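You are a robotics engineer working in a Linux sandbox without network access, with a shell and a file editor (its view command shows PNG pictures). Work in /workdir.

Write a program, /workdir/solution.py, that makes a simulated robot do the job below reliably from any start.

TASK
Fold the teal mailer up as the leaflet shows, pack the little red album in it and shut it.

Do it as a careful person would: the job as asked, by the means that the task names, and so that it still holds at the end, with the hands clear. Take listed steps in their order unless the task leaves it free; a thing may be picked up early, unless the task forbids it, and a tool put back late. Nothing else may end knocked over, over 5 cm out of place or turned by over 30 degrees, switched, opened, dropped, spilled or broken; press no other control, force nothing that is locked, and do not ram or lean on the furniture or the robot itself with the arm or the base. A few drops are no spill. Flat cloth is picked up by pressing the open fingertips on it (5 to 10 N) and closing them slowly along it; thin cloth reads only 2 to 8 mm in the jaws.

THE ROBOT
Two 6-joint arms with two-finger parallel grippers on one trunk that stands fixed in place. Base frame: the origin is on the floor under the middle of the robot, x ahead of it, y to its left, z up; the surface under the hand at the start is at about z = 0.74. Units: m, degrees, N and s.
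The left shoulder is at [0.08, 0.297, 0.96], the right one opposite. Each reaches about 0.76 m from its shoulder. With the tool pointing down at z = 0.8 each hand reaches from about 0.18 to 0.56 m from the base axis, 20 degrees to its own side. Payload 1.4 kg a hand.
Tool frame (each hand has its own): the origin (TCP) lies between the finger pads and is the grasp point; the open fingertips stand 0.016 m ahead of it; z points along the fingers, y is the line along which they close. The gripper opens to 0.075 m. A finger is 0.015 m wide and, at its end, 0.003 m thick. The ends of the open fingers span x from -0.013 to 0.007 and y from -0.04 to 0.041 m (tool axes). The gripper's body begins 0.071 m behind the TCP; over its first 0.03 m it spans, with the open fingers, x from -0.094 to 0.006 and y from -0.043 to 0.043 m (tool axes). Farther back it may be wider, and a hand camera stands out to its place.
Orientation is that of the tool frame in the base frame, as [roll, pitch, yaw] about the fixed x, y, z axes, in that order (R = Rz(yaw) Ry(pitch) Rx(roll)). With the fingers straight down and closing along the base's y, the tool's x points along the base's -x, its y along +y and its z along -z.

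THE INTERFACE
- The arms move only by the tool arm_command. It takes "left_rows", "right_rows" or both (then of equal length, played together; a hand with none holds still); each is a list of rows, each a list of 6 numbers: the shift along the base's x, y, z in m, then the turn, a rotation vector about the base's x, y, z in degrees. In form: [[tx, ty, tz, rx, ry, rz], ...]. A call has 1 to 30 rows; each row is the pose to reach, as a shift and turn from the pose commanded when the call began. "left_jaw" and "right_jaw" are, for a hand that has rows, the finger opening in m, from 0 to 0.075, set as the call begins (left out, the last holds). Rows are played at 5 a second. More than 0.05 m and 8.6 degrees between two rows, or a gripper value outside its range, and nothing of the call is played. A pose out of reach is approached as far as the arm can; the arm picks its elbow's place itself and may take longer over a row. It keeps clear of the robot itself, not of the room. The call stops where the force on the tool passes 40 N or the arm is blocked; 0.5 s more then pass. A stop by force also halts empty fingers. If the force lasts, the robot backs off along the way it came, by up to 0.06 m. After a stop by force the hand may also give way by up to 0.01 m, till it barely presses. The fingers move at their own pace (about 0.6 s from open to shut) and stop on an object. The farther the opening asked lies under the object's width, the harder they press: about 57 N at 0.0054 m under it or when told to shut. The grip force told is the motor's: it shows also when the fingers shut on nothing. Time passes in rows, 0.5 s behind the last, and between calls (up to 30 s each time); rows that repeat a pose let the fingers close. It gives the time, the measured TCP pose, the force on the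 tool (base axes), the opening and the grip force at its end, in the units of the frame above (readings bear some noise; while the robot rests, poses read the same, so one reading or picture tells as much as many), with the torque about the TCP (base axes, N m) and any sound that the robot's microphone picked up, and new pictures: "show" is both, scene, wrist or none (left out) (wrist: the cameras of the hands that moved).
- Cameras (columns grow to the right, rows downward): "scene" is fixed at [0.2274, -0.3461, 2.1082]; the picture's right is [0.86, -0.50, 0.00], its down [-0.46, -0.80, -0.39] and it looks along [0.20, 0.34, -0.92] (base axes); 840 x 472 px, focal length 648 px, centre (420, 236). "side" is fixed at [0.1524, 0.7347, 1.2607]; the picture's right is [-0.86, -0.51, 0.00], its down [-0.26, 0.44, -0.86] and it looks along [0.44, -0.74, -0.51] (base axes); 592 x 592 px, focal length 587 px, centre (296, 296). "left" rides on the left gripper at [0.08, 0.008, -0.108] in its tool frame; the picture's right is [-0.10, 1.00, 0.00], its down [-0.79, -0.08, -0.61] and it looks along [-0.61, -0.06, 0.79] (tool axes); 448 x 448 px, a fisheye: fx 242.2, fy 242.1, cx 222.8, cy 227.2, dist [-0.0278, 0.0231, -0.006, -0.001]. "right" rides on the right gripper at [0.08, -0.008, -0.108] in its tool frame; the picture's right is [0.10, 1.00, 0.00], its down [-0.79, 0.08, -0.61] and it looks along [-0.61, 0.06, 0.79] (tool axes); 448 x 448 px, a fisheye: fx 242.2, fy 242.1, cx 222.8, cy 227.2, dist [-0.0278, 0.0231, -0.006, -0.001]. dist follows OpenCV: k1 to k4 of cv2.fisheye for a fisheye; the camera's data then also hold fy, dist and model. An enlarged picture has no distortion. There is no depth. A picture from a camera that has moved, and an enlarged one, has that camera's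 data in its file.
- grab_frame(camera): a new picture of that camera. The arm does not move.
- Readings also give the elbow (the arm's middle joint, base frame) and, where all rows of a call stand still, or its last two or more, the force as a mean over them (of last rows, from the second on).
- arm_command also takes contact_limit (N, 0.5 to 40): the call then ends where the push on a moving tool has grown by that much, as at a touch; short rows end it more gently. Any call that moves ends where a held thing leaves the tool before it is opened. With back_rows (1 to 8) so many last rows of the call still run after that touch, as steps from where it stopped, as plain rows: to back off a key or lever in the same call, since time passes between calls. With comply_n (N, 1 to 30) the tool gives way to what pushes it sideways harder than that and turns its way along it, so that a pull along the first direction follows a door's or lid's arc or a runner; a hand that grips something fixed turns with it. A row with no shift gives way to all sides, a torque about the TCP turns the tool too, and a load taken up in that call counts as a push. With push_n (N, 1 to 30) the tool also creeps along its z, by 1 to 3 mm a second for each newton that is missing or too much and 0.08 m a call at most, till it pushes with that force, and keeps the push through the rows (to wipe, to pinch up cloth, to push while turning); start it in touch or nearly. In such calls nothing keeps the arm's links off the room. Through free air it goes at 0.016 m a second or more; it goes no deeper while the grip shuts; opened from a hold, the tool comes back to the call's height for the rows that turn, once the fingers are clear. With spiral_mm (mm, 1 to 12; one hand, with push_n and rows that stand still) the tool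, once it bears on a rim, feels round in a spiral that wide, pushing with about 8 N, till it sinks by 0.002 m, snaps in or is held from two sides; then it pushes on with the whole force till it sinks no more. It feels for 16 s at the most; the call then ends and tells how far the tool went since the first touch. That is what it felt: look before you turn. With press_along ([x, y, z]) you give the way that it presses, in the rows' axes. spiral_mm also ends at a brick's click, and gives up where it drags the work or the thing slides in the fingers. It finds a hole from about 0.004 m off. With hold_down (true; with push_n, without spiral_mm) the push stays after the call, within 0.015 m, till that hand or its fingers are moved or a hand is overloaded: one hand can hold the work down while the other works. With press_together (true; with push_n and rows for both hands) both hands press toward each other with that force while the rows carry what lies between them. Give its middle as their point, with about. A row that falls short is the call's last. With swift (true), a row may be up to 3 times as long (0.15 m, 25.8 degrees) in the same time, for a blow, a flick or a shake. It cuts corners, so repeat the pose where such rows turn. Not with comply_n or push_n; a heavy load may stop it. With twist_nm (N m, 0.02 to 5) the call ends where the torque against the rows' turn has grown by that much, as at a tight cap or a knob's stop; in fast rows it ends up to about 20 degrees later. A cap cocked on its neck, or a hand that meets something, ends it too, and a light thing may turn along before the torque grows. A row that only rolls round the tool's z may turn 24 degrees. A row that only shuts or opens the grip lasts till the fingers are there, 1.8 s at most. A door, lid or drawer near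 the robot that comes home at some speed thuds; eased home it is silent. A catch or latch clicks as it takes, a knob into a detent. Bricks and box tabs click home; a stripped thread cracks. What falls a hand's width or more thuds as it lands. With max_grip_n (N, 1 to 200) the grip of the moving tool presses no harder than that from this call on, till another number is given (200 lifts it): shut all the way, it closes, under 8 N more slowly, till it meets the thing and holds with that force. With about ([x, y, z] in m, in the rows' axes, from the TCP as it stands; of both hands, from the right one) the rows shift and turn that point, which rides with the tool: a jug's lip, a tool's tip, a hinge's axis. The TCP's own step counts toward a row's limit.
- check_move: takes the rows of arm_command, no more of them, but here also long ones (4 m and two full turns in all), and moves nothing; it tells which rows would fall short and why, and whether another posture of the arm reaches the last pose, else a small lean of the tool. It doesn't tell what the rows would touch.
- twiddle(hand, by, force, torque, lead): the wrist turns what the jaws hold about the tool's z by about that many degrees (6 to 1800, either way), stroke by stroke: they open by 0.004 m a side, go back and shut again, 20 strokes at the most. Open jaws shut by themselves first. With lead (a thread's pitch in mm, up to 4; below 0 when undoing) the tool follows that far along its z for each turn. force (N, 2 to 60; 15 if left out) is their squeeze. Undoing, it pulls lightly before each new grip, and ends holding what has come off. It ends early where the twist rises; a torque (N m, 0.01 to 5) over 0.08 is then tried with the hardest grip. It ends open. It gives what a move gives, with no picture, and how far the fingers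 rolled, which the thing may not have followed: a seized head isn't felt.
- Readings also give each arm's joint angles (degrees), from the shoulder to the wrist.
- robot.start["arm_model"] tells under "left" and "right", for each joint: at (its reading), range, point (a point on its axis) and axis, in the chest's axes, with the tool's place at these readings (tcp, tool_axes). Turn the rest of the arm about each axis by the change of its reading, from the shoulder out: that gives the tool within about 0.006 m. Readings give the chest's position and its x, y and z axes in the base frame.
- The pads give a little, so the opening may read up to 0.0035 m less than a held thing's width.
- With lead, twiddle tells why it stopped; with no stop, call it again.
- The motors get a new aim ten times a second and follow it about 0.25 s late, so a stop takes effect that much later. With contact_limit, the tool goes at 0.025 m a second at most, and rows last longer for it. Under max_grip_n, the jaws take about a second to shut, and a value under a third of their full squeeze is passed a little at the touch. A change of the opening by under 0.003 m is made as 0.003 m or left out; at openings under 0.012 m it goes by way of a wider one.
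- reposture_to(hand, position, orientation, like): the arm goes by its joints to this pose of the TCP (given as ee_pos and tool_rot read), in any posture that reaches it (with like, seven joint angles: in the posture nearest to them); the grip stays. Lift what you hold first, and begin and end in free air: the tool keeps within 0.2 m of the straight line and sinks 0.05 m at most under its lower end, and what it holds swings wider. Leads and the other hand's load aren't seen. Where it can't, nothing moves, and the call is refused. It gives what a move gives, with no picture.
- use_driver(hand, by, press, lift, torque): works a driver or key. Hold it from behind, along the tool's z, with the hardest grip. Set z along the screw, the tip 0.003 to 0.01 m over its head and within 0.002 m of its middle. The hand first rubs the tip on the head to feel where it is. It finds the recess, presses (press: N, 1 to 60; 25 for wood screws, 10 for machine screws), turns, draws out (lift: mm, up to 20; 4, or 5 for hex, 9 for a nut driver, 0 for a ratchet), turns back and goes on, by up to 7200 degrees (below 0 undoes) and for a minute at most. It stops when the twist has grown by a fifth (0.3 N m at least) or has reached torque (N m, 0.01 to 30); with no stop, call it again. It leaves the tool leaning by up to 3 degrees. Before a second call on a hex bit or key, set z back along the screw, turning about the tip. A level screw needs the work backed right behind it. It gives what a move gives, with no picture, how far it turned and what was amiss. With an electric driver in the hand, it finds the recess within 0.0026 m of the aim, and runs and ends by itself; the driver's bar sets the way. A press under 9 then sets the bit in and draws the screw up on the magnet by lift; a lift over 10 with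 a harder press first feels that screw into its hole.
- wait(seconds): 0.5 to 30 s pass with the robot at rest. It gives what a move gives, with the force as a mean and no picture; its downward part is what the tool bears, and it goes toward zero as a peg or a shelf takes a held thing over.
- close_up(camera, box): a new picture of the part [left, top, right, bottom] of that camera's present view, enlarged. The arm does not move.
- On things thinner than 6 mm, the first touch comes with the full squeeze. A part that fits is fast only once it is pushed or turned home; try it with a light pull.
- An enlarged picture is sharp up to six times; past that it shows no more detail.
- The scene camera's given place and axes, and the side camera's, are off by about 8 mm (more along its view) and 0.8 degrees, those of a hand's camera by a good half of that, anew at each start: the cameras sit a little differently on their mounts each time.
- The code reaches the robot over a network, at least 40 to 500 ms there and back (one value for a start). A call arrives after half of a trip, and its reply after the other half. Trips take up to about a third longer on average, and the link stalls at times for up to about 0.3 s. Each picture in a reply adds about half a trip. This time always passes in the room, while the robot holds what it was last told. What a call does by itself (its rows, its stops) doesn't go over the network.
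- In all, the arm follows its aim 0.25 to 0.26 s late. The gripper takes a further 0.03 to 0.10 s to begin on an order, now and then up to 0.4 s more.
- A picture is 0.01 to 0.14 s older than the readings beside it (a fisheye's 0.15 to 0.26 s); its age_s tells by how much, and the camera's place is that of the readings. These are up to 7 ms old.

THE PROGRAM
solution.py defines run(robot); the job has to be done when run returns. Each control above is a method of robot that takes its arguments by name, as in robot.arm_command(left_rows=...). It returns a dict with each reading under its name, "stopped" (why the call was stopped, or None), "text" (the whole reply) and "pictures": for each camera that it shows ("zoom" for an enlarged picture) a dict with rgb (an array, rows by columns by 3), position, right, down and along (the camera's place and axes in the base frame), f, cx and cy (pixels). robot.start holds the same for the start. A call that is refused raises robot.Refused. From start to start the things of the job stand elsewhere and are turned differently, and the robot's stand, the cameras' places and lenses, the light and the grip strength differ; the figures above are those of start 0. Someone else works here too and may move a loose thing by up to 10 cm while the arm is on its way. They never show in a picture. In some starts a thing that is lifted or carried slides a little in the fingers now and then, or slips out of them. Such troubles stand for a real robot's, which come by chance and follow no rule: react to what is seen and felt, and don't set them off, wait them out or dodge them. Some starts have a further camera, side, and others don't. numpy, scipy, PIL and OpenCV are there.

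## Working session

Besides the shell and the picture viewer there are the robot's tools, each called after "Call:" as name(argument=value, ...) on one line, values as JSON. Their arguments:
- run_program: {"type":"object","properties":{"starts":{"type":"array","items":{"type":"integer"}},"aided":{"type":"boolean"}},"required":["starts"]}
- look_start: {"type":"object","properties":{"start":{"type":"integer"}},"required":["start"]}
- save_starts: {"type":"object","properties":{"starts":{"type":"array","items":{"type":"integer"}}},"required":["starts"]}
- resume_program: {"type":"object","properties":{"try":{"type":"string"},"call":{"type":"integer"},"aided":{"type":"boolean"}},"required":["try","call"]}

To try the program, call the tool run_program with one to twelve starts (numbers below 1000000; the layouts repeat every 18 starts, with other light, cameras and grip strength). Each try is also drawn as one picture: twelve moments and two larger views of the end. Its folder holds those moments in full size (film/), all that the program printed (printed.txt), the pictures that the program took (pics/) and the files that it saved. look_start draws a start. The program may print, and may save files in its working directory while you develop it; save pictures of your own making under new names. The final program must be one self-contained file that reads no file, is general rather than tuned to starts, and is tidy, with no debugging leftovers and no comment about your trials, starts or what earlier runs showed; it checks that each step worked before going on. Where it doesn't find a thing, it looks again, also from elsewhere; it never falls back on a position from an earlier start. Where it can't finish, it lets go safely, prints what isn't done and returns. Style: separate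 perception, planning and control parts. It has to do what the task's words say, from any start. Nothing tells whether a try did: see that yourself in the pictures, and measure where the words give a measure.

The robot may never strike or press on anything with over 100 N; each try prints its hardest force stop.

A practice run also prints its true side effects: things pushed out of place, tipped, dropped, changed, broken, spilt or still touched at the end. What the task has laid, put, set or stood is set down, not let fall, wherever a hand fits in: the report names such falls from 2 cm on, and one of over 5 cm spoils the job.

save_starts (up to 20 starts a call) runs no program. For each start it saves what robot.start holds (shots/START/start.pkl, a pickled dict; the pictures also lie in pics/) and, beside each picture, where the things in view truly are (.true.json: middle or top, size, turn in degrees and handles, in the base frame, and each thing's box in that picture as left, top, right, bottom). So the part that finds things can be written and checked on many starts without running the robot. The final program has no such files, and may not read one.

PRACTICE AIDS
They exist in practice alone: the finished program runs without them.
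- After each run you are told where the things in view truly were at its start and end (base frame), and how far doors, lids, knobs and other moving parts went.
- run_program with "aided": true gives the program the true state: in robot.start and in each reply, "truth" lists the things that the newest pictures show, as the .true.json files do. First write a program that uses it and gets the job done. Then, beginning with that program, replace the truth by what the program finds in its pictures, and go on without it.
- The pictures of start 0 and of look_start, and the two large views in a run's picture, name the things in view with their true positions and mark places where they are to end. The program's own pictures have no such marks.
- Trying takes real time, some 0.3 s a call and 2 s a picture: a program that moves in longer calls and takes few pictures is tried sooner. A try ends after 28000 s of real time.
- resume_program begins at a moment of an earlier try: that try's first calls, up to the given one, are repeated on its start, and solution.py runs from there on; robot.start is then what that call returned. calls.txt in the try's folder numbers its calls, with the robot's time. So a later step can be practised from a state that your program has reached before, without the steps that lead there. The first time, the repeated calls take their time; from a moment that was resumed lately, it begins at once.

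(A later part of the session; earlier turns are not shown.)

```bash
cd /workdir; wc -l src/*.py dev/*.py; cat src/h_fold.py
```

```text
   71 src/a_math.py
  146 src/b_mailer.py
  113 src/c_arm.py
  313 src/d_see.py
  147 src/e_plan.py
  172 src/f_control.py
  192 src/g_job.py
  292 src/h_fold.py
   63 dev/dry.py
   86 dev/harness.py
   18 dev/mont.py
   20 dev/n.py
   12 dev/t1.py
   12 dev/t2.py
    8 dev/t3.py
 1665 total
from g_job import *

FRONT_GRIP = Pinch("front", 44, -94, 125, -1)
BACK_CREASE = vec(0, 59, CARD / 2)


def pressing(newtons):
    return lambda hand, state: -newtons * EZ


def placed(box, x, y, yaw, **angles):
    return box.level().but(x=x, y=y, yaw=yaw, **angles)


def raised(box, angle, **angles):
    """The base raised about its back crease."""
    return box.tipped(BACK_CREASE, pitch=-angle).but(**angles)


def flap_height(box):
    return box.spot("left inner", -204.5, 0)[2]


def pry_up_flap(bench, push):
    """Lift the end of the left flap by the friction of a finger pad, while the other hand holds the base down."""
    hands, opening = bench.hands, 40
    bench.travel("left", at(bench.box, (-216, 0, 30), tool(12, 0, -90), pad(opening)), jaw=opening, settle=True)
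    bench.look(x=20, y=20, yaw=6)
    bench.hold_down("right", vec(-30, 0, CARD), tool(40, 190, 280), 13)
    box = bench.look().level()

    def finger(x, z, inward=0, down=0):
        return at(box, (x, 0, z), tool(12, 0, -90), pad(opening), (inward, 0, -down))

    hands["left"].contact = pad(opening)
    hands.go("left", finger(-216, 15))
    hands.settle("left")
    hands.go("left", [finger(-214, 0), finger(-214, 0, 0, 9)], step=10)
    z = bench.fingertip("left", pad(opening))[2]
    hands.go("left", finger(-204, z, push, 9), step=4)
    hands.go("left", [finger(-204, z, push, 1), finger(-204, z + 4, push)], rows=11)
    x = bench.fingertip("left", pad(opening))[0]
    hands.go("left", [finger(x + 58 * (1 - cos(a)), z + 60 * sin(a), push * cos(a), push * sin(a)) for a in (15, 30, 45, 55, 65)],
             step=4, hold=6)
    hands.go("left", [finger(x + 33, z + 58), finger(x + 20, z + 66), finger(-235, 60)], step=10)
    hands["left"].contact = TIP
    bench.box = box.but({"left top": 15})


def pinch_flap(bench):
    """Get a finger under the left flap and take it by its faces."""
    hands = bench.hands
    for push in (6, 6, 7, 7, 8, 8):
        if flap_height(bench.box) < 14:
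            pry_up_flap(bench, push)
            hands.go("left", at(bench.box, (-230, 0, 40), tool(52, 0, -90), pad(40)), swing=8)
            bench.look(left_top=12)
            note('   flap', flap_height(bench.box))
    require(flap_height(bench.box) >= 14, "the side flap did not come up")
    box, R = bench.box.level(), tool(52, 0, -90)
    hands.go("left", [at(box, (x, 0, z), R, pad(40)) for x, z in ((-222, 25), (-214, 5), (-200, 5), (-178, 6))], step=10)
    hands.go("left", at(box, (-173, 0, 18), R, pad(3)), 0, rows=3, hold=4)
    require(hands["left"].opening > 1.2, "the side flap was missed")


def take_front_wall(bench):
    """Lift the blank by its left flap, so that the right hand can take the front wall in the air."""
    hands = bench.hands
    pinch_flap(bench)
    box = bench.box.level()
    bench.lift_off("right", 30)
    R = turn(40 * EX) @ tool(35, 180, 0)
    grasp = at(box, (35, -78, 72), R)
    hands.go("right", [at(box, (120, -60, 110), tool(40, 150, 0)), drawn_back(grasp, 50)], 70)
    hands.go("left", at(box, (-172, 0, 96), turn(-20 * EX) @ tool(55, 0, -90)), step=12)
    bench.box = box.but(z=TABLE + 45, pitch=-12, roll=8, lid=3, back=5)
    bench.look(x=10, y=10, z=15, yaw=5, pitch=8, roll=8, left_top=10, left_outer=10, back=8, lid=8, right_outer=8)
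    hands.go("right", grasp, step=12)
    bench.close_on({"right": FRONT_GRIP})
    bench.release("left", 40)
    bench.box = box.but(front=55)
    bench.carry([bench.box], pressing(2))
    bench.look(x=12, y=12, yaw=6, left_top=8, front=6)
    grips()


def crease_back_wall(bench):
    """Raise the base against the back wall that is held down, so that the lid stands off the table afterwards."""
    box = placed(bench.box, 360, 40, -85)
    bench.carry([box, raised(box, 25, front=28, back=25)])
    bench.look(x=8, y=8, z=5, yaw=4, pitch=6, back=6)
    flat = bench.box.tipped(BACK_CREASE, pitch=0, roll=0).level().but(back=0)
    R = flat.axes @ tool(30, -35, 175)
    bench.hold_down("left", bench.box.own(flat.origin + flat.axes @ vec(-75, 88, CARD)), bench.box.axes.T @ R, 13)
    bench.carry([raised(flat, angle, front=front, back=angle) for angle, front in ((50, 28), (70, 25), (78, 22))], hold=20)
    bench.carry([raised(flat, angle, front=front, back=angle) for angle, front in ((60, 25), (42, 28))], hold=0)
    bench.lift_off("left", 80)
    bench.carry([raised(flat, angle, front=front, back=35) for angle, front in ((20, 35), (0, 50))])
    bench.rest("left")
    bench.look(x=8, y=8, yaw=4, back=12, lid=4)
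    require(bench.box["back"] > 20, "the back wall's crease did not give")


def fold_front_wall(bench):
    bench.carry([bench.box.level().but(front=75), placed(bench.box, 360, 50, -100, front=90)], pressing(2))
    box = bench.look(x=8, y=8, yaw=4, front=5).level()
    bench.hold_down("left", vec(-65, 10, CARD), tool(35, 0, -90), 12)
    bench.carry([box.but(front=angle) for angle in (110, 128, 142)], pressing(2))
    bench.hands.wait(15)
    bench.carry([box.but(front=angle) for angle in (130, 105, 78)], hold=0)
    bench.lift_off("left", 80)
    bench.carry(bench.toward(placed(bench.box, 350, 30, -55, front=76)))
    bench.look(x=10, y=10, yaw=5, pitch=3, back=8, front=5)
    grips()


def fold_back_wall(bench):
    """Take the lid by its left wing and bend the back wall far over, raising the base to meet it."""
    hands, grip = bench.hands, Pinch("left wing", -103, 181, -35, -1)
    bench.travel("left", drawn_back(grip.pose(bench.box), 60), jaw=70)
    bench.look(back=4, lid=4)
    hands.go("left", grip.pose(bench.box), step=12)
    hands.settle("left")
    bench.close_on({"left": grip})
    bench.look(back=4, lid=4)
    grips()
    box = placed(bench.box, 350, 30, -80, front=76, back=90, lid=0).but({"left wing": 0})

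    def forces(hand, state):
        if hand == "right":
            return -state["pitch"] * vec(0, 0.05, 0.1)
        return turn(state["back"] * EX) @ vec(0, -3, (state["back"] - 30) / 50)

    over = [raised(box, 43 * t, front=76 - 38 * t, back=90 + 66 * t) for t in (0.25, 0.5, 0.75, 1)]
    bench.carry(bench.toward(box) + over, forces)
    say('over','left'); say('over','right'); peek('back over')
    hands.wait(20)
    bench.carry([raised(box, 43 * t, front=80 - 42 * t, back=94 + 62 * t) for t in (0.75, 0.5, 0.25, 0)])
    bench.release("left", 70)
    bench.box = bench.box.but(back=85)
    bench.carry([placed(bench.box, 370, 30, -85, front=82)], pressing(5))
    bench.look(x=8, y=8, yaw=4, back=10, lid=6, front=5)
    require(bench.box["back"] > 65, "the back wall did not stay up")


def fold_ear(bench, hand, wall, end):
    """Push an ear round, well past square, with the closed fingertips."""
    hands, ear, k, s = bench.hands, f"{hand} {wall} ear", SIDE[hand], 1 if wall == "back" else -1
    box = bench.box

    def finger(angle, radius=38, up=0, push=0):
        round_by = 0.3 * np.clip(angle, 0, 140)
        R = hand_tool(hand, 50, 180 - round_by, 270 - round_by) if wall == "back" else hand_tool(hand, 50, 180, 0)
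        point = box.but({ear: angle}).spot(ear, k * (90 + radius), s * 84)
        return at(box, point + up * EZ, R, force=push * vec(-k * sin(angle), -s * cos(angle), 0))

    bench.travel(hand, finger(-25, 80, 30), jaw=0, settle=True)
    box = bench.look()
    hands.go(hand, [finger(-25, 72, 5), finger(-30, 47)], hold=0)
    hands.go(hand, [finger(angle, push=1.5 * angle / end) for angle in np.linspace(0, end, 8)], step=12)
    hands.wait(10)
    hands.go(hand, [finger(100), finger(65), finger(50, 60, 10), finger(40, 90, 40)], step=15)
    bench.box = box.but({ear: 75})
    bench.look(**{ear: 20, "back": 10})
    require(bench.box[ear] > 55, f"the {ear} did not stay in")


def fold_left_ears(bench):
    fold_ear(bench, "left", "front", 128)
    fold_ear(bench, "left", "back", 148)


def right_back_wall(bench, hand):
    """Push the sagging lid upright from behind its wing."""
    for attempt in range(3):
        if bench.box["back"] > 78:
            return
        box, k, R = bench.box, SIDE[hand], hand_tool(hand, 55, 180, 270)
        _, y, z = box.spot(f"{hand} wing", k * 108, 170)
        bench.travel(hand, at(box, (k * 165, y + 30, z - 10), R), jaw=0)
        bench.hands.go(hand, at(box, (k * 106, y + 30, z - 10), R), hold=0)
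        bench.hands.go(hand, at(box, (k * 106, 54 - 6 * attempt, 108), R, force=-EY), step=10, hold=10)
        peek('nudged')
        bench.hands.go(hand, [at(box, (k * x, 110, 105), R) for x in (106, 170)], step=12)
        bench.box = box.but(back=78)
        bench.look(back=12)


def over_side(hand, box, out, z, lean, opening=0, force=(0, 0), y=-12):
    """Jaws across a side wall; out and z place the end of the inner finger."""
    k, R = SIDE[hand], turn(20 * EX) @ hand_tool(hand, lean, 180, -90)
    return at(box, (k * out, y, z), R, pad(-np.sign(k * R[0, 1]) * opening), (k * force[0], 0, force[1]))


def side_creases(hand):
    return [f"{hand} {name}" for name in ("outer", "top", "inner", "front ear", "back ear")]


def raise_side_wall(bench, hand):
    """Tip the mailer so that the side flap leaves the table, get the fingers under it, and stand it up."""
    hands, k = bench.hands, SIDE[hand]
    outer, top, inner, *ears = side_creases(hand)
    box = bench.box.level()

    def raising(*angles):
        return [over_side(hand, box, 93 + 85 * cos(a), 1.5 + 85 * sin(a), 50) for a in angles]

    bench.travel(hand, over_side(hand, box, 232, 45, 50), jaw=0)
    bench.carry([box.tipped(vec(-k * 93, 0, 0), roll=-k * 9)])
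    hands.go(hand, [over_side(hand, box, 230, 10, 50), over_side(hand, box, 172, 14, 50)] + raising(20), step=12, hold=0)
    bench.carry([box.but(front=88)], pressing(4), hold=0)
    hands.go(hand, raising(35), step=12)
    bench.box = bench.box.but({outer: 23, top: box[top] + 12, inner: 6})
    box = bench.look(**{outer: 10, top: 10}).level()
    require(box[outer] > 12, "the finger did not get under the side flap")
    hands.go(hand, raising(55, 75, 88), step=12)
    bench.box = box.but({outer: 76, **dict.fromkeys(ears, 88)})
    bench.look(**{outer: 8, top: 8})


def roll_inner_wall(bench, hand):
    """Roll the inner wall down over the ears, squeeze it against them and draw it down until its tabs click."""
    hands, box = bench.hands, bench.box.level()

    def finger(*place, **more):
        return over_side(hand, box, *place, **more)

    hands.go(hand, finger(92, 82, 45, 30), 30, rows=2)
    hands.go(hand, finger(90, 84, 45, 52), 52, rows=2)
    hands.go(hand, [finger(64, 79, 42, 52, (-1, -1)), finger(52, 56, 25, 52, (-1, -2))], step=8)
    peek('over')
    hands.go(hand, finger(55, 38, 15, 45, (0, -2)), 45, step=8)
    peek('mid')
    hands.go(hand, [finger(55, 20, 0, 42, (0, -1)), finger(55, 15, -3, 42)], 42, step=8, hold=3)
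    say('down', hand); peek('down')
    hands.heard = ""
    hands.go(hand, finger(88, 17, -3), 0, rows=3, hold=6)
    say('squeeze', hand); peek('squeeze')
    for grip, push in ((15, 14), (22, 20), (30, 27)):
        if "click" not in hands.heard:
            hands.go(hand, finger(90, 16, -13, force=(0, -push)), 0, swing=4, hold=4, max_grip_n=grip)
            say('lever', hand); peek('lever')
    hands.go(hand, finger(90, 16, -13), hold=0)
    hands.go(hand, finger(90, 18, -8), 35, hold=3, max_grip_n=200)
    hands.go(hand, finger(90, 72, 0), hold=0)
    require("click" in hands.heard, f"the {hand} wall's tabs did not click home")
    bench.box = box.but(dict.fromkeys(side_creases(hand), 90), front=89, back=88)
    bench.locked.update(side_creases(hand))
    box = bench.look().level()
    hands.go(hand, finger(90, 68, 0), 0, hold=3)
    hands.go(hand, [finger(90, 57, 0), finger(90, 57, 0, force=(0, -13))], step=8)
    bench.lift_off(hand, 20)
    bench.look()


def raise_left_wall(bench):
    right_back_wall(bench, "left")
    raise_side_wall(bench, "left")


def roll_left_wall(bench):
    roll_inner_wall(bench, "left")


def hold_left_wall(bench):
    grip = Pinch("left outer", -135, -8, 35, -1, 4.85)
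    bench.carry([placed(bench.box, 385, 30, -85)], pressing(2))
    bench.look()
    bench.hands.go("left", shifted(grip.pose(bench.box), 45 * EZ), 40)
    bench.hands.settle("left")
    bench.hands.go("left", grip.pose(bench.box), step=12)
    bench.close_on({"left": grip}, (6, 12))
    bench.release("right", 30, 65)
    bench.carry([bench.box.level()], pressing(8))
    bench.look()


def fold_right_ears(bench):
    fold_ear(bench, "right", "front", 122)
    fold_ear(bench, "right", "back", 135)


def raise_right_wall(bench):
    raise_side_wall(bench, "right")


def roll_right_wall(bench):
    roll_inner_wall(bench, "right")


STEPS = [calibrate, lay_out, take_front_wall, crease_back_wall, fold_front_wall, fold_back_wall, fold_left_ears, raise_left_wall,
         roll_left_wall, hold_left_wall, fold_right_ears, raise_right_wall, roll_right_wall]
```

```bash
cd /workdir; cat src/g_job.py; cat dev/harness.py
```

```text
from f_control import *

WORK_PLACE = flat_mailer(380, 70, -80)
ALBUM_PARKING = vec(600, -185, TABLE + ALBUM_SIZE[2])


class Bench:
    """What is known of the things on the table, and the moves that all steps share."""

    def __init__(self, robot):
        self.hands = Hands(robot)
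        self.eyes = Eyes(robot, self.hands)
        self.box, self.album = None, None
        self.grips, self.locked = {}, set()

    def things(self):
        points = [np.full((1, 3), 1e4)]
        if self.box is not None:
            points.append(self.box.cloud())
        if self.album is not None:
            corners = album_corners(self.album)
            points += [np.linspace(a, b, 8) for a in corners[:4] for b in corners[:4]]
        return np.vstack(points)

    def travel(self, hand, goal, jaw=None, settle=False):
        """Through free air, round the things and the other hand."""
        arm, other = self.hands[hand], self.hands[OTHER[hand]]
        obstacle = np.vstack([hand_points(other.pose, other.opening), wrist_points(other.hand, other.pose)])
        way, _ = plan_way(hand, arm.aim, goal, max(arm.jaw, jaw or 0), self.things(), obstacle)
        self.hands.go(hand, way, jaw, step=35, swing=8)
        if settle:
            self.hands.settle(hand)

    def rest(self, *hands):
        for hand in hands:
            if norm(self.hands[hand].aim.p - rest_pose(hand).p) > 20:
                self.travel(hand, rest_pose(hand))

    def find_flat(self, hands=()):
        """Search the whole table for the flat mailer, with the hands' cameras too if the fixed ones don't show it."""
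        views = [self.eyes.enlarged(camera, vec((150, -250, TABLE), (150, 450, TABLE), (750, 450, TABLE), (750, -250, TABLE)))
                 for camera in self.eyes.fixed] + [self.eyes.wrist(hand) for hand in hands]
        box, share = find_flat_mailer(views)
        if share < 0.55 and not hands:
            for hand in HANDS:
                self.travel(hand, reach_out(hand, vec(330, -150 * SIDE[hand], TABLE + 230), 5))
            return self.find_flat(HANDS)
        require(share > 0.5, "the flat mailer was not found")
        self.box = fit_edges(views, box, dict(x=30, y=30, yaw=10), (8, 0.8), (20, 12, 8, 5, 3)).box

    def look(self, hands=HANDS, **spread):
        """Update the mailer's state; spread names what is less certain than usual."""
        usual = dict(x=5, y=5, z=0.7, yaw=2, pitch=0.7, roll=0.7, **{name: 2.5 for name in HINGES if name not in self.locked})
        spread = {**usual, **{name.replace("_", " "): sigma for name, sigma in spread.items()}}
        views = self.eyes.views(self.box.cloud(), hands)
        fit = fit_mailer(views, self.box, spread)
        require(fit.agreeing > 40, "the mailer was not seen")
        self.box = fit.box
        self.grips = {hand: grip.as_held(self.box, self.hands[hand].pose) for hand, grip in self.grips.items()}
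        return self.box

    def fingertip(self, hand, tip=TIP):
        """Where it is, in the mailer's frame."""
        pose = self.hands[hand].pose
        return self.box.own(pose.p + pose.R @ tip)

    def close_on(self, grips, thickness=(1.2, 4.0), **options):
        self.hands.grip(dict.fromkeys(grips, 0), **options)
        for hand, grip in grips.items():
            require(thickness[0] < self.hands[hand].opening < thickness[1], f"the {hand} hand missed the {grip.panel} panel")
            self.grips[hand] = grip

    def release(self, hand, opening, distance=60):
        self.grips.pop(hand, None)
        self.hands.go(hand, self.hands[hand].aim._replace(force=ZERO), opening, hold=4)
        self.hands.go(hand, drawn_back(self.hands[hand].aim, distance), step=15, hold=0)

    def carry(self, states, forces=lambda hand, state: ZERO, step=14, **options):
        """Take the mailer through the states with the hands that hold it."""
        self.hands.move({hand: [grip.pose(state, forces(hand, state)) for state in states] for hand, grip in self.grips.items()},
                        step=step, **options)
        self.box = states[-1]
        for hand in self.grips:
            require(self.hands[hand].opening > 1.2, f"the card slipped out of the {hand} hand")

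    def toward(self, goal, count=None):
        count = count or int(max(abs(goal[name] - self.box[name]) for name in goal if name not in "xyz") / 12) + 1
        return [self.box.toward(goal, share) for share in np.arange(1, count + 1) / count]

    def hold_down(self, hand, point, R, force):
        self.travel(hand, at(self.box, point + 40 * EZ, R), jaw=0)
        self.hands.go(hand, [at(self.box, point, R), at(self.box, point, R, force=-force * EZ)], step=12)

    def lift_off(self, hand, height=45):
        pose = self.hands[hand].aim._replace(force=ZERO)
        self.hands.go(hand, [pose, shifted(pose, height * EZ)], step=15, hold=0)

    def find_album(self, hands=()):
        place = vec((300, -350, TABLE), (300, 100, TABLE), (850, 100, TABLE), (850, -350, TABLE))
        if self.album is not None:
            place = self.album.centre + 110 * np.array([EX, EY, -EX, -EY])
        album = find_album([self.eyes.enlarged("scene", place)] + [self.eyes.wrist(hand) for hand in hands])
        for point in (vec(480, -200, TABLE + 200), vec(480, -50, TABLE + 200), vec(380, -150, TABLE + 200)):
            if album is None:
                self.travel("right", reach_out("right", point, 20))
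                album = find_album([self.eyes.snap("scene"), self.eyes.wrist("right")])
        require(album is not None, "the album was not found")
        self.album = album
        return album


def calibrate(bench):
    """Learn the errors of arms and cameras by looking at the flat mailer from many sides."""
    hands, eyes = bench.hands, bench.eyes
    bench.rest(*HANDS)
    bench.find_flat()
    box, random, sightings = bench.box, np.random.default_rng(1), {hand: [] for hand in HANDS}
    eyes.align("scene", box)
    for hand in HANDS:
        arm, poses = hands[hand], survey_poses(hand, box, random)
        waiting = [next(poses) for _ in range(13)]
        while waiting:
            nearest = min(range(len(waiting)), key=lambda i: norm(joints(hand, waiting[i]) - joints(hand, arm.aim)))
            bench.travel(hand, waiting.pop(nearest), jaw=75)
            view = eyes.snap(hand)
            nominal = view.position, view.axes
            view.position, view.axes = arm.errors.true_camera(*nominal, arm.reading, arm.travel)
            if found := sight_camera(view, box):
                sightings[hand].append(Sighting(arm.reading, arm.travel, nominal, *found))
        require(len(sightings[hand]) >= 8, f"the {hand} hand's camera did not see the mailer")
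        bench.rest(hand)
    after = fit_edges([eyes.enlarged("scene", box.cloud())], box, dict(x=30, y=30, yaw=10))
    require(after.agreeing > 100 and norm(after.box.origin - box.origin) < 3, "the mailer was moved")
    errors, bench.box, misfit = solve_arm_errors(sightings, box)
    require(misfit < 1.5, "the pictures of the mailer disagree")
    for hand in HANDS:
        hands[hand].errors = errors[hand]
        hands[hand].aim = hands[hand].pose
    for camera in list(eyes.fixed):
        if not eyes.align(camera, bench.box) and camera != "scene":
            del eyes.fixed[camera]


def slide_album(bench, goal):
    """Put the closed fingertips on the album and draw it along the table."""
    hands, hand = bench.hands, "right"
    for _ in range(4):
        top = bench.album.centre + EZ * ALBUM_SIZE[2] / 2
        if norm(top - goal) < 25:
            return
        inward = unit((SHOULDER[hand] - top) * [1, 1, 0]) * (12 if norm(top - SHOULDER[hand]) > 650 else 0)
        lean = least_lean(hand, [top + inward + 40 * EZ, top + inward, goal])
        bench.travel(hand, reach_out(hand, top + inward + 40 * EZ, lean), jaw=0, settle=True)
        if norm(bench.find_album([hand]).centre + EZ * ALBUM_SIZE[2] / 2 - top) > 20:
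            continue
        start, end, press = top + inward, goal + inward, -6 * EZ
        hands.go(hand, [reach_out(hand, start, lean), reach_out(hand, start, lean, press)], step=10)
        way = [reach_out(hand, point, lean, press + 2.5 * unit(end - start)) for point in np.linspace(start, end, 6)[1:]]
        hands.go(hand, way + [reach_out(hand, end, lean), reach_out(hand, end + 60 * EZ, lean)], step=12)
        bench.album = bench.album._replace(centre=goal - EZ * ALBUM_SIZE[2] / 2)
        bench.find_album([hand])
    raise Setback("the album could not be slid")


def lay_out(bench):
    """Make room, and draw the flat mailer to where both hands can work on it."""
    hands = bench.hands
    for _ in range(4):
        bench.rest(*HANDS)
        bench.find_flat()
        box = bench.look((), z=0.01, pitch=0.01, roll=0.01).level()
        spots, states = drag_plan(box, WORK_PLACE)
        swept = np.vstack([state.cloud() for state in states + [flat_mailer(350, 30, -55), flat_mailer(360, 50, -100)]])
        album = bench.find_album()
        if album.centre[0] < 560 or cKDTree(swept).query(album.centre)[0] < 70:
            slide_album(bench, ALBUM_PARKING)
        if norm(box.origin - WORK_PLACE.origin) < 20 and abs(box["yaw"] - WORK_PLACE["yaw"]) < 6:
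            return

        def touch(hand, state, up=0, force=ZERO):
            return reach_out(hand, state.origin + state.axes @ spots[hand][0] + up * EZ, spots[hand][1], force)

        for hand in HANDS:
            bench.travel(hand, touch(hand, box, 35), jaw=0)
        if norm(bench.look(x=20, y=20, yaw=6).origin - box.origin) > 8:
            continue
        hands.move({hand: [touch(hand, box), touch(hand, box, force=-8 * EZ)] for hand in HANDS}, step=12)
        hands.move({hand: [touch(hand, b, force=5.5 * unit((touch(hand, b).p - touch(hand, a).p) * [1, 1, 0]) - 8 * EZ)
                           for a, b in zip(states, states[1:])] for hand in HANDS}, step=10)
        bench.box = WORK_PLACE
        hands.move({hand: [touch(hand, WORK_PLACE, force=-4 * EZ), touch(hand, WORK_PLACE, 60)] for hand in HANDS}, step=12)
    raise Setback("the mailer could not be drawn to the work place")
"""dev wrapper: notes, truth comparison, overlays, state save/resume"""
import sys,pickle,time,os,traceback,copy; sys.path.insert(0,'/workdir/src')
import g_job,f_control,e_plan,d_see,h_fold
from h_fold import *
np.set_printoptions(precision=1,suppress=True,linewidth=200)
LOG=open('notes.txt','a')
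def note(*a): print(*a,file=LOG,flush=True)
ab=lambda k:''.join(w[0] for w in k.split())
TRUE={'front wall':'front','back wall':'back','lid':'lid','tuck flap':'tuck'}
for s in ('left','right'): TRUE.update({f'{s} front ear':f'{s} front ear',f'{s} back ear':f'{s} back ear',f'{s} lid wing':f'{s} wing',f'{s} outer wall':f'{s} outer',f'{s} wall top':f'{s} top',f'{s} inner wall':f'{s} inner'})
class Proxy:
    def __init__(s,robot,side=True):
        s.robot=robot; s.n=0; s.truth={}; s.Refused=robot.Refused; s.start=dict(robot.start); s.last=robot.start; s.take(robot.start)
        if not side: s.start['pictures']={k:v for k,v in s.start['pictures'].items() if k!='side'}
    def take(s,r):
        if 'left_ee_pos' in r: s.last=r
        for t in r.get('truth') or []: s.truth[t['name'].replace('teal mailer ','')]=dict(t,n=s.n)
    def __getattr__(s,name):
        def call(**k):
            s.n+=1; r=getattr(s.robot,name)(**k); s.take(r)
            extra=[l[:150] for l in r['text'].split('\n') if l and not any(l.startswith(x) for x in ('time','left_','right_','chest','left joints allow','right joints allow','stops so far'))] if name=='arm_command' else []
            if extra: note('   !',s.n,extra)
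            return r
        return call
G={}
def draw(view,m,size=400):
    im=np.ascontiguousarray(view.data['rgb'][...,::-1]).copy(); st=m.stacked(); P=rim_points(st); px=view.project(P); vis=unhidden(st,rim_points(st,out=1.0),view.position)
    for p,v in zip(px,vis):
        if v and np.abs(p).max()<5000: cv2.circle(im,(int(p[0]*8),int(p[1]*8)),7,(255,0,255),-1,cv2.LINE_AA,3)
    H,W=im.shape[:2]
    if W>H: c=int(np.clip(np.median(px[:,0]),H//2,W-H//2)); im=im[:,c-H//2:c+H//2]
    return cv2.resize(im,(size,size),interpolation=cv2.INTER_AREA)
def compare(box,since):
    R=G['robot']; T=R.truth; out=[]; m=T.get('teal mailer')
    if m and m['n']>=since:
        off=G.get('off',np.zeros(3)); p=turn(EZ*off[2])@(np.array([*m['centre'][:2],0])*1000-G.get('c0',ZERO))+G.get('c0',ZERO)+[*off[:2],0]
        out.append(f"dxy={(box.origin-p)[:2].round().astype(int)} dyaw={box['yaw']-m['yaw']-off[2]:.0f} tilt={m['tilt']}")
    for k,v in T.items():
        if k in TRUE and v['n']>=since and (abs(v['now'])>4 or abs(box[TRUE[k]])>4) and not (TRUE[k] in G['bench'].locked and abs(v['now']-90)<3):
            e=box[TRUE[k]]-v['now']; out.append(f"{ab(TRUE[k])}={v['now']:.0f}"+(f"({e:+.0f})" if abs(e)>=2.5 else ''))
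    return ' '.join(out)
def fit_logged(views,box,spread):
    R=G['robot']; t=time.time(); fit=d_see.fit_mailer(views,box,spread); m=fit.box
    note(f"  [{R.n}] look {m.origin[:2].round().astype(int)} {m['yaw']:.0f} z{m['z']-TABLE:.0f} p{m['pitch']:.0f} r{m['roll']:.0f} n{fit.agreeing} |",compare(m,R.n-len(views)+1) if R.truth else ' '.join(f"{ab(k)}={m[k]:.0f}" for k in HINGES if abs(m[k])>4 and k not in G['bench'].locked))
    cv2.imwrite(f'look_{R.n:04d}.jpg',np.hstack([draw(v,m) for v in views]))
    pickle.dump(([({k:(cv2.imencode('.png',x)[1] if k=='rgb' else x) for k,x in v.data.items()},v.position,v.axes) for v in views],dict(box),spread,dict(m),{k:v for k,v in R.truth.items() if v['n']>R.n-len(views)},G.get('off'),G.get('c0')),open(f'look_{R.n:04d}.pkl','wb'))
    return fit
def say(tag,hand,tip=TIP):
    b=G['bench']; a=b.hands[hand]; p=a.pose; r=G['robot'].last
    note(f"  [{G['robot'].n}] {tag} {hand[0]} {b.box.own(p.p+p.R@tip).round().astype(int)} e={((p.p-a.aim.p)@b.box.axes).round().astype(int)} F={(np.array(r[hand+'_contact_force'])@b.box.axes).round().astype(int)} w={a.opening:.1f}")
def way_logged(hand,*a,**k):
    t=time.time(); way,cost=e_plan.plan_way(hand,*a,**k)
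    if cost>3: note(f'    [{G["robot"].n}] travel {hand} cost {cost:.1f}')
    return way,cost
def album_logged(views,*a,**k):
    A=d_see.find_album(views,*a,**k); t=G['robot'].truth.get('little red album')
    note(f'  [{G["robot"].n}] album',A and (A.centre.round(),round(A.yaw)),(A.centre[:2]-np.array(t['centre'][:2])*1000-G.get('off',ZERO)[:2],round(wrap(A.yaw-t['yaw'],180))) if A and t else ''); return A
def solve_logged(S,box):
    out=d_see.solve_arm_errors(S,box); pickle.dump((S,dict(box)),open('sightings.pkl','wb')); t=G['robot'].truth.get('teal mailer')
    if t: G['c0']=np.array([*t['centre'][:2],0])*1000; G['off']=np.r_[out[1].origin[:2]-G['c0'][:2],out[1]['yaw']-t['yaw']]
    note('  calib',[len(v) for v in S.values()],f'misfit {out[2]:.2f}','off',G.get('off')); return out
g_job.fit_mailer=fit_logged; g_job.plan_way=way_logged; g_job.find_album=album_logged; g_job.solve_arm_errors=solve_logged; g_job.say=say; g_job.note=note
def save(name):
    b=G['bench']; R=G['robot']
    st=dict(n=R.n,arms=b.hands.arms,offsets=b.eyes.offsets,fixed={k:v.data for k,v in b.eyes.fixed.items()},bench={k:v for k,v in vars(b).items() if k not in('hands','eyes')},G={k:G[k] for k in('off','c0') if k in G})
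    pickle.dump(st,open(f'state_{R.n}.pkl','wb')); note(f'=== {name} done at call {R.n}')
def peek(tag):
    b=G['bench']; R=G['robot']; n=R.n; b.eyes.enlarged('scene',b.box.cloud()); T=R.truth; m=T.get('teal mailer')
    note(f'  [{R.n}] peek {tag}:',f"tilt={m['tilt']}" if m and m['tilt']>1 else '',*[f"{ab(TRUE[k])}={v['now']:.0f}" for k,v in T.items() if k in TRUE and v['n']>n and abs(v['now'])>4 and not (TRUE[k] in b.locked and abs(v['now']-90)<3)])
def grips(): note('   grips',*[f'{h[0]}:{g.x:.0f},{g.y:.0f},{g.heading:.0f}' for h,g in G['bench'].grips.items()])
for M in (g_job,h_fold): M.mark=save; M.say=say; M.note=note; M.peek=peek; M.grips=grips
def begin(robot,resume=None,side=True):
    R=G['robot']=Proxy(robot,side)
    if resume:
        st=pickle.load(open(f'/workdir/runs/{resume[0]}/state_{resume[1]}.pkl','rb')); R.n=st['n']; G.update(st['G'])
        b=Bench.__new__(Bench); b.hands=Hands.__new__(Hands); b.hands.robot=R; b.hands.heard=''; b.hands.arms=st['arms']
        b.eyes=Eyes.__new__(Eyes); b.eyes.robot=R; b.eyes.hands=b.hands; b.eyes.offsets=st['offsets']; b.eyes.fixed={k:View(v) for k,v in st['fixed'].items() if side or k=='scene'}; vars(b).update(st['bench'])
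    else: b=Bench(R)
    G['bench']=b; return b
def steps(robot,names,resume=None,side=True):
    b=begin(robot,resume,side)
    for f in names:
        try: f(b)
        except Setback as e: note('SETBACK',f.__name__,e,'at call',G['robot'].n); return
        except Exception: note(traceback.format_exc()[-900:]); return
        save(f.__name__)
```

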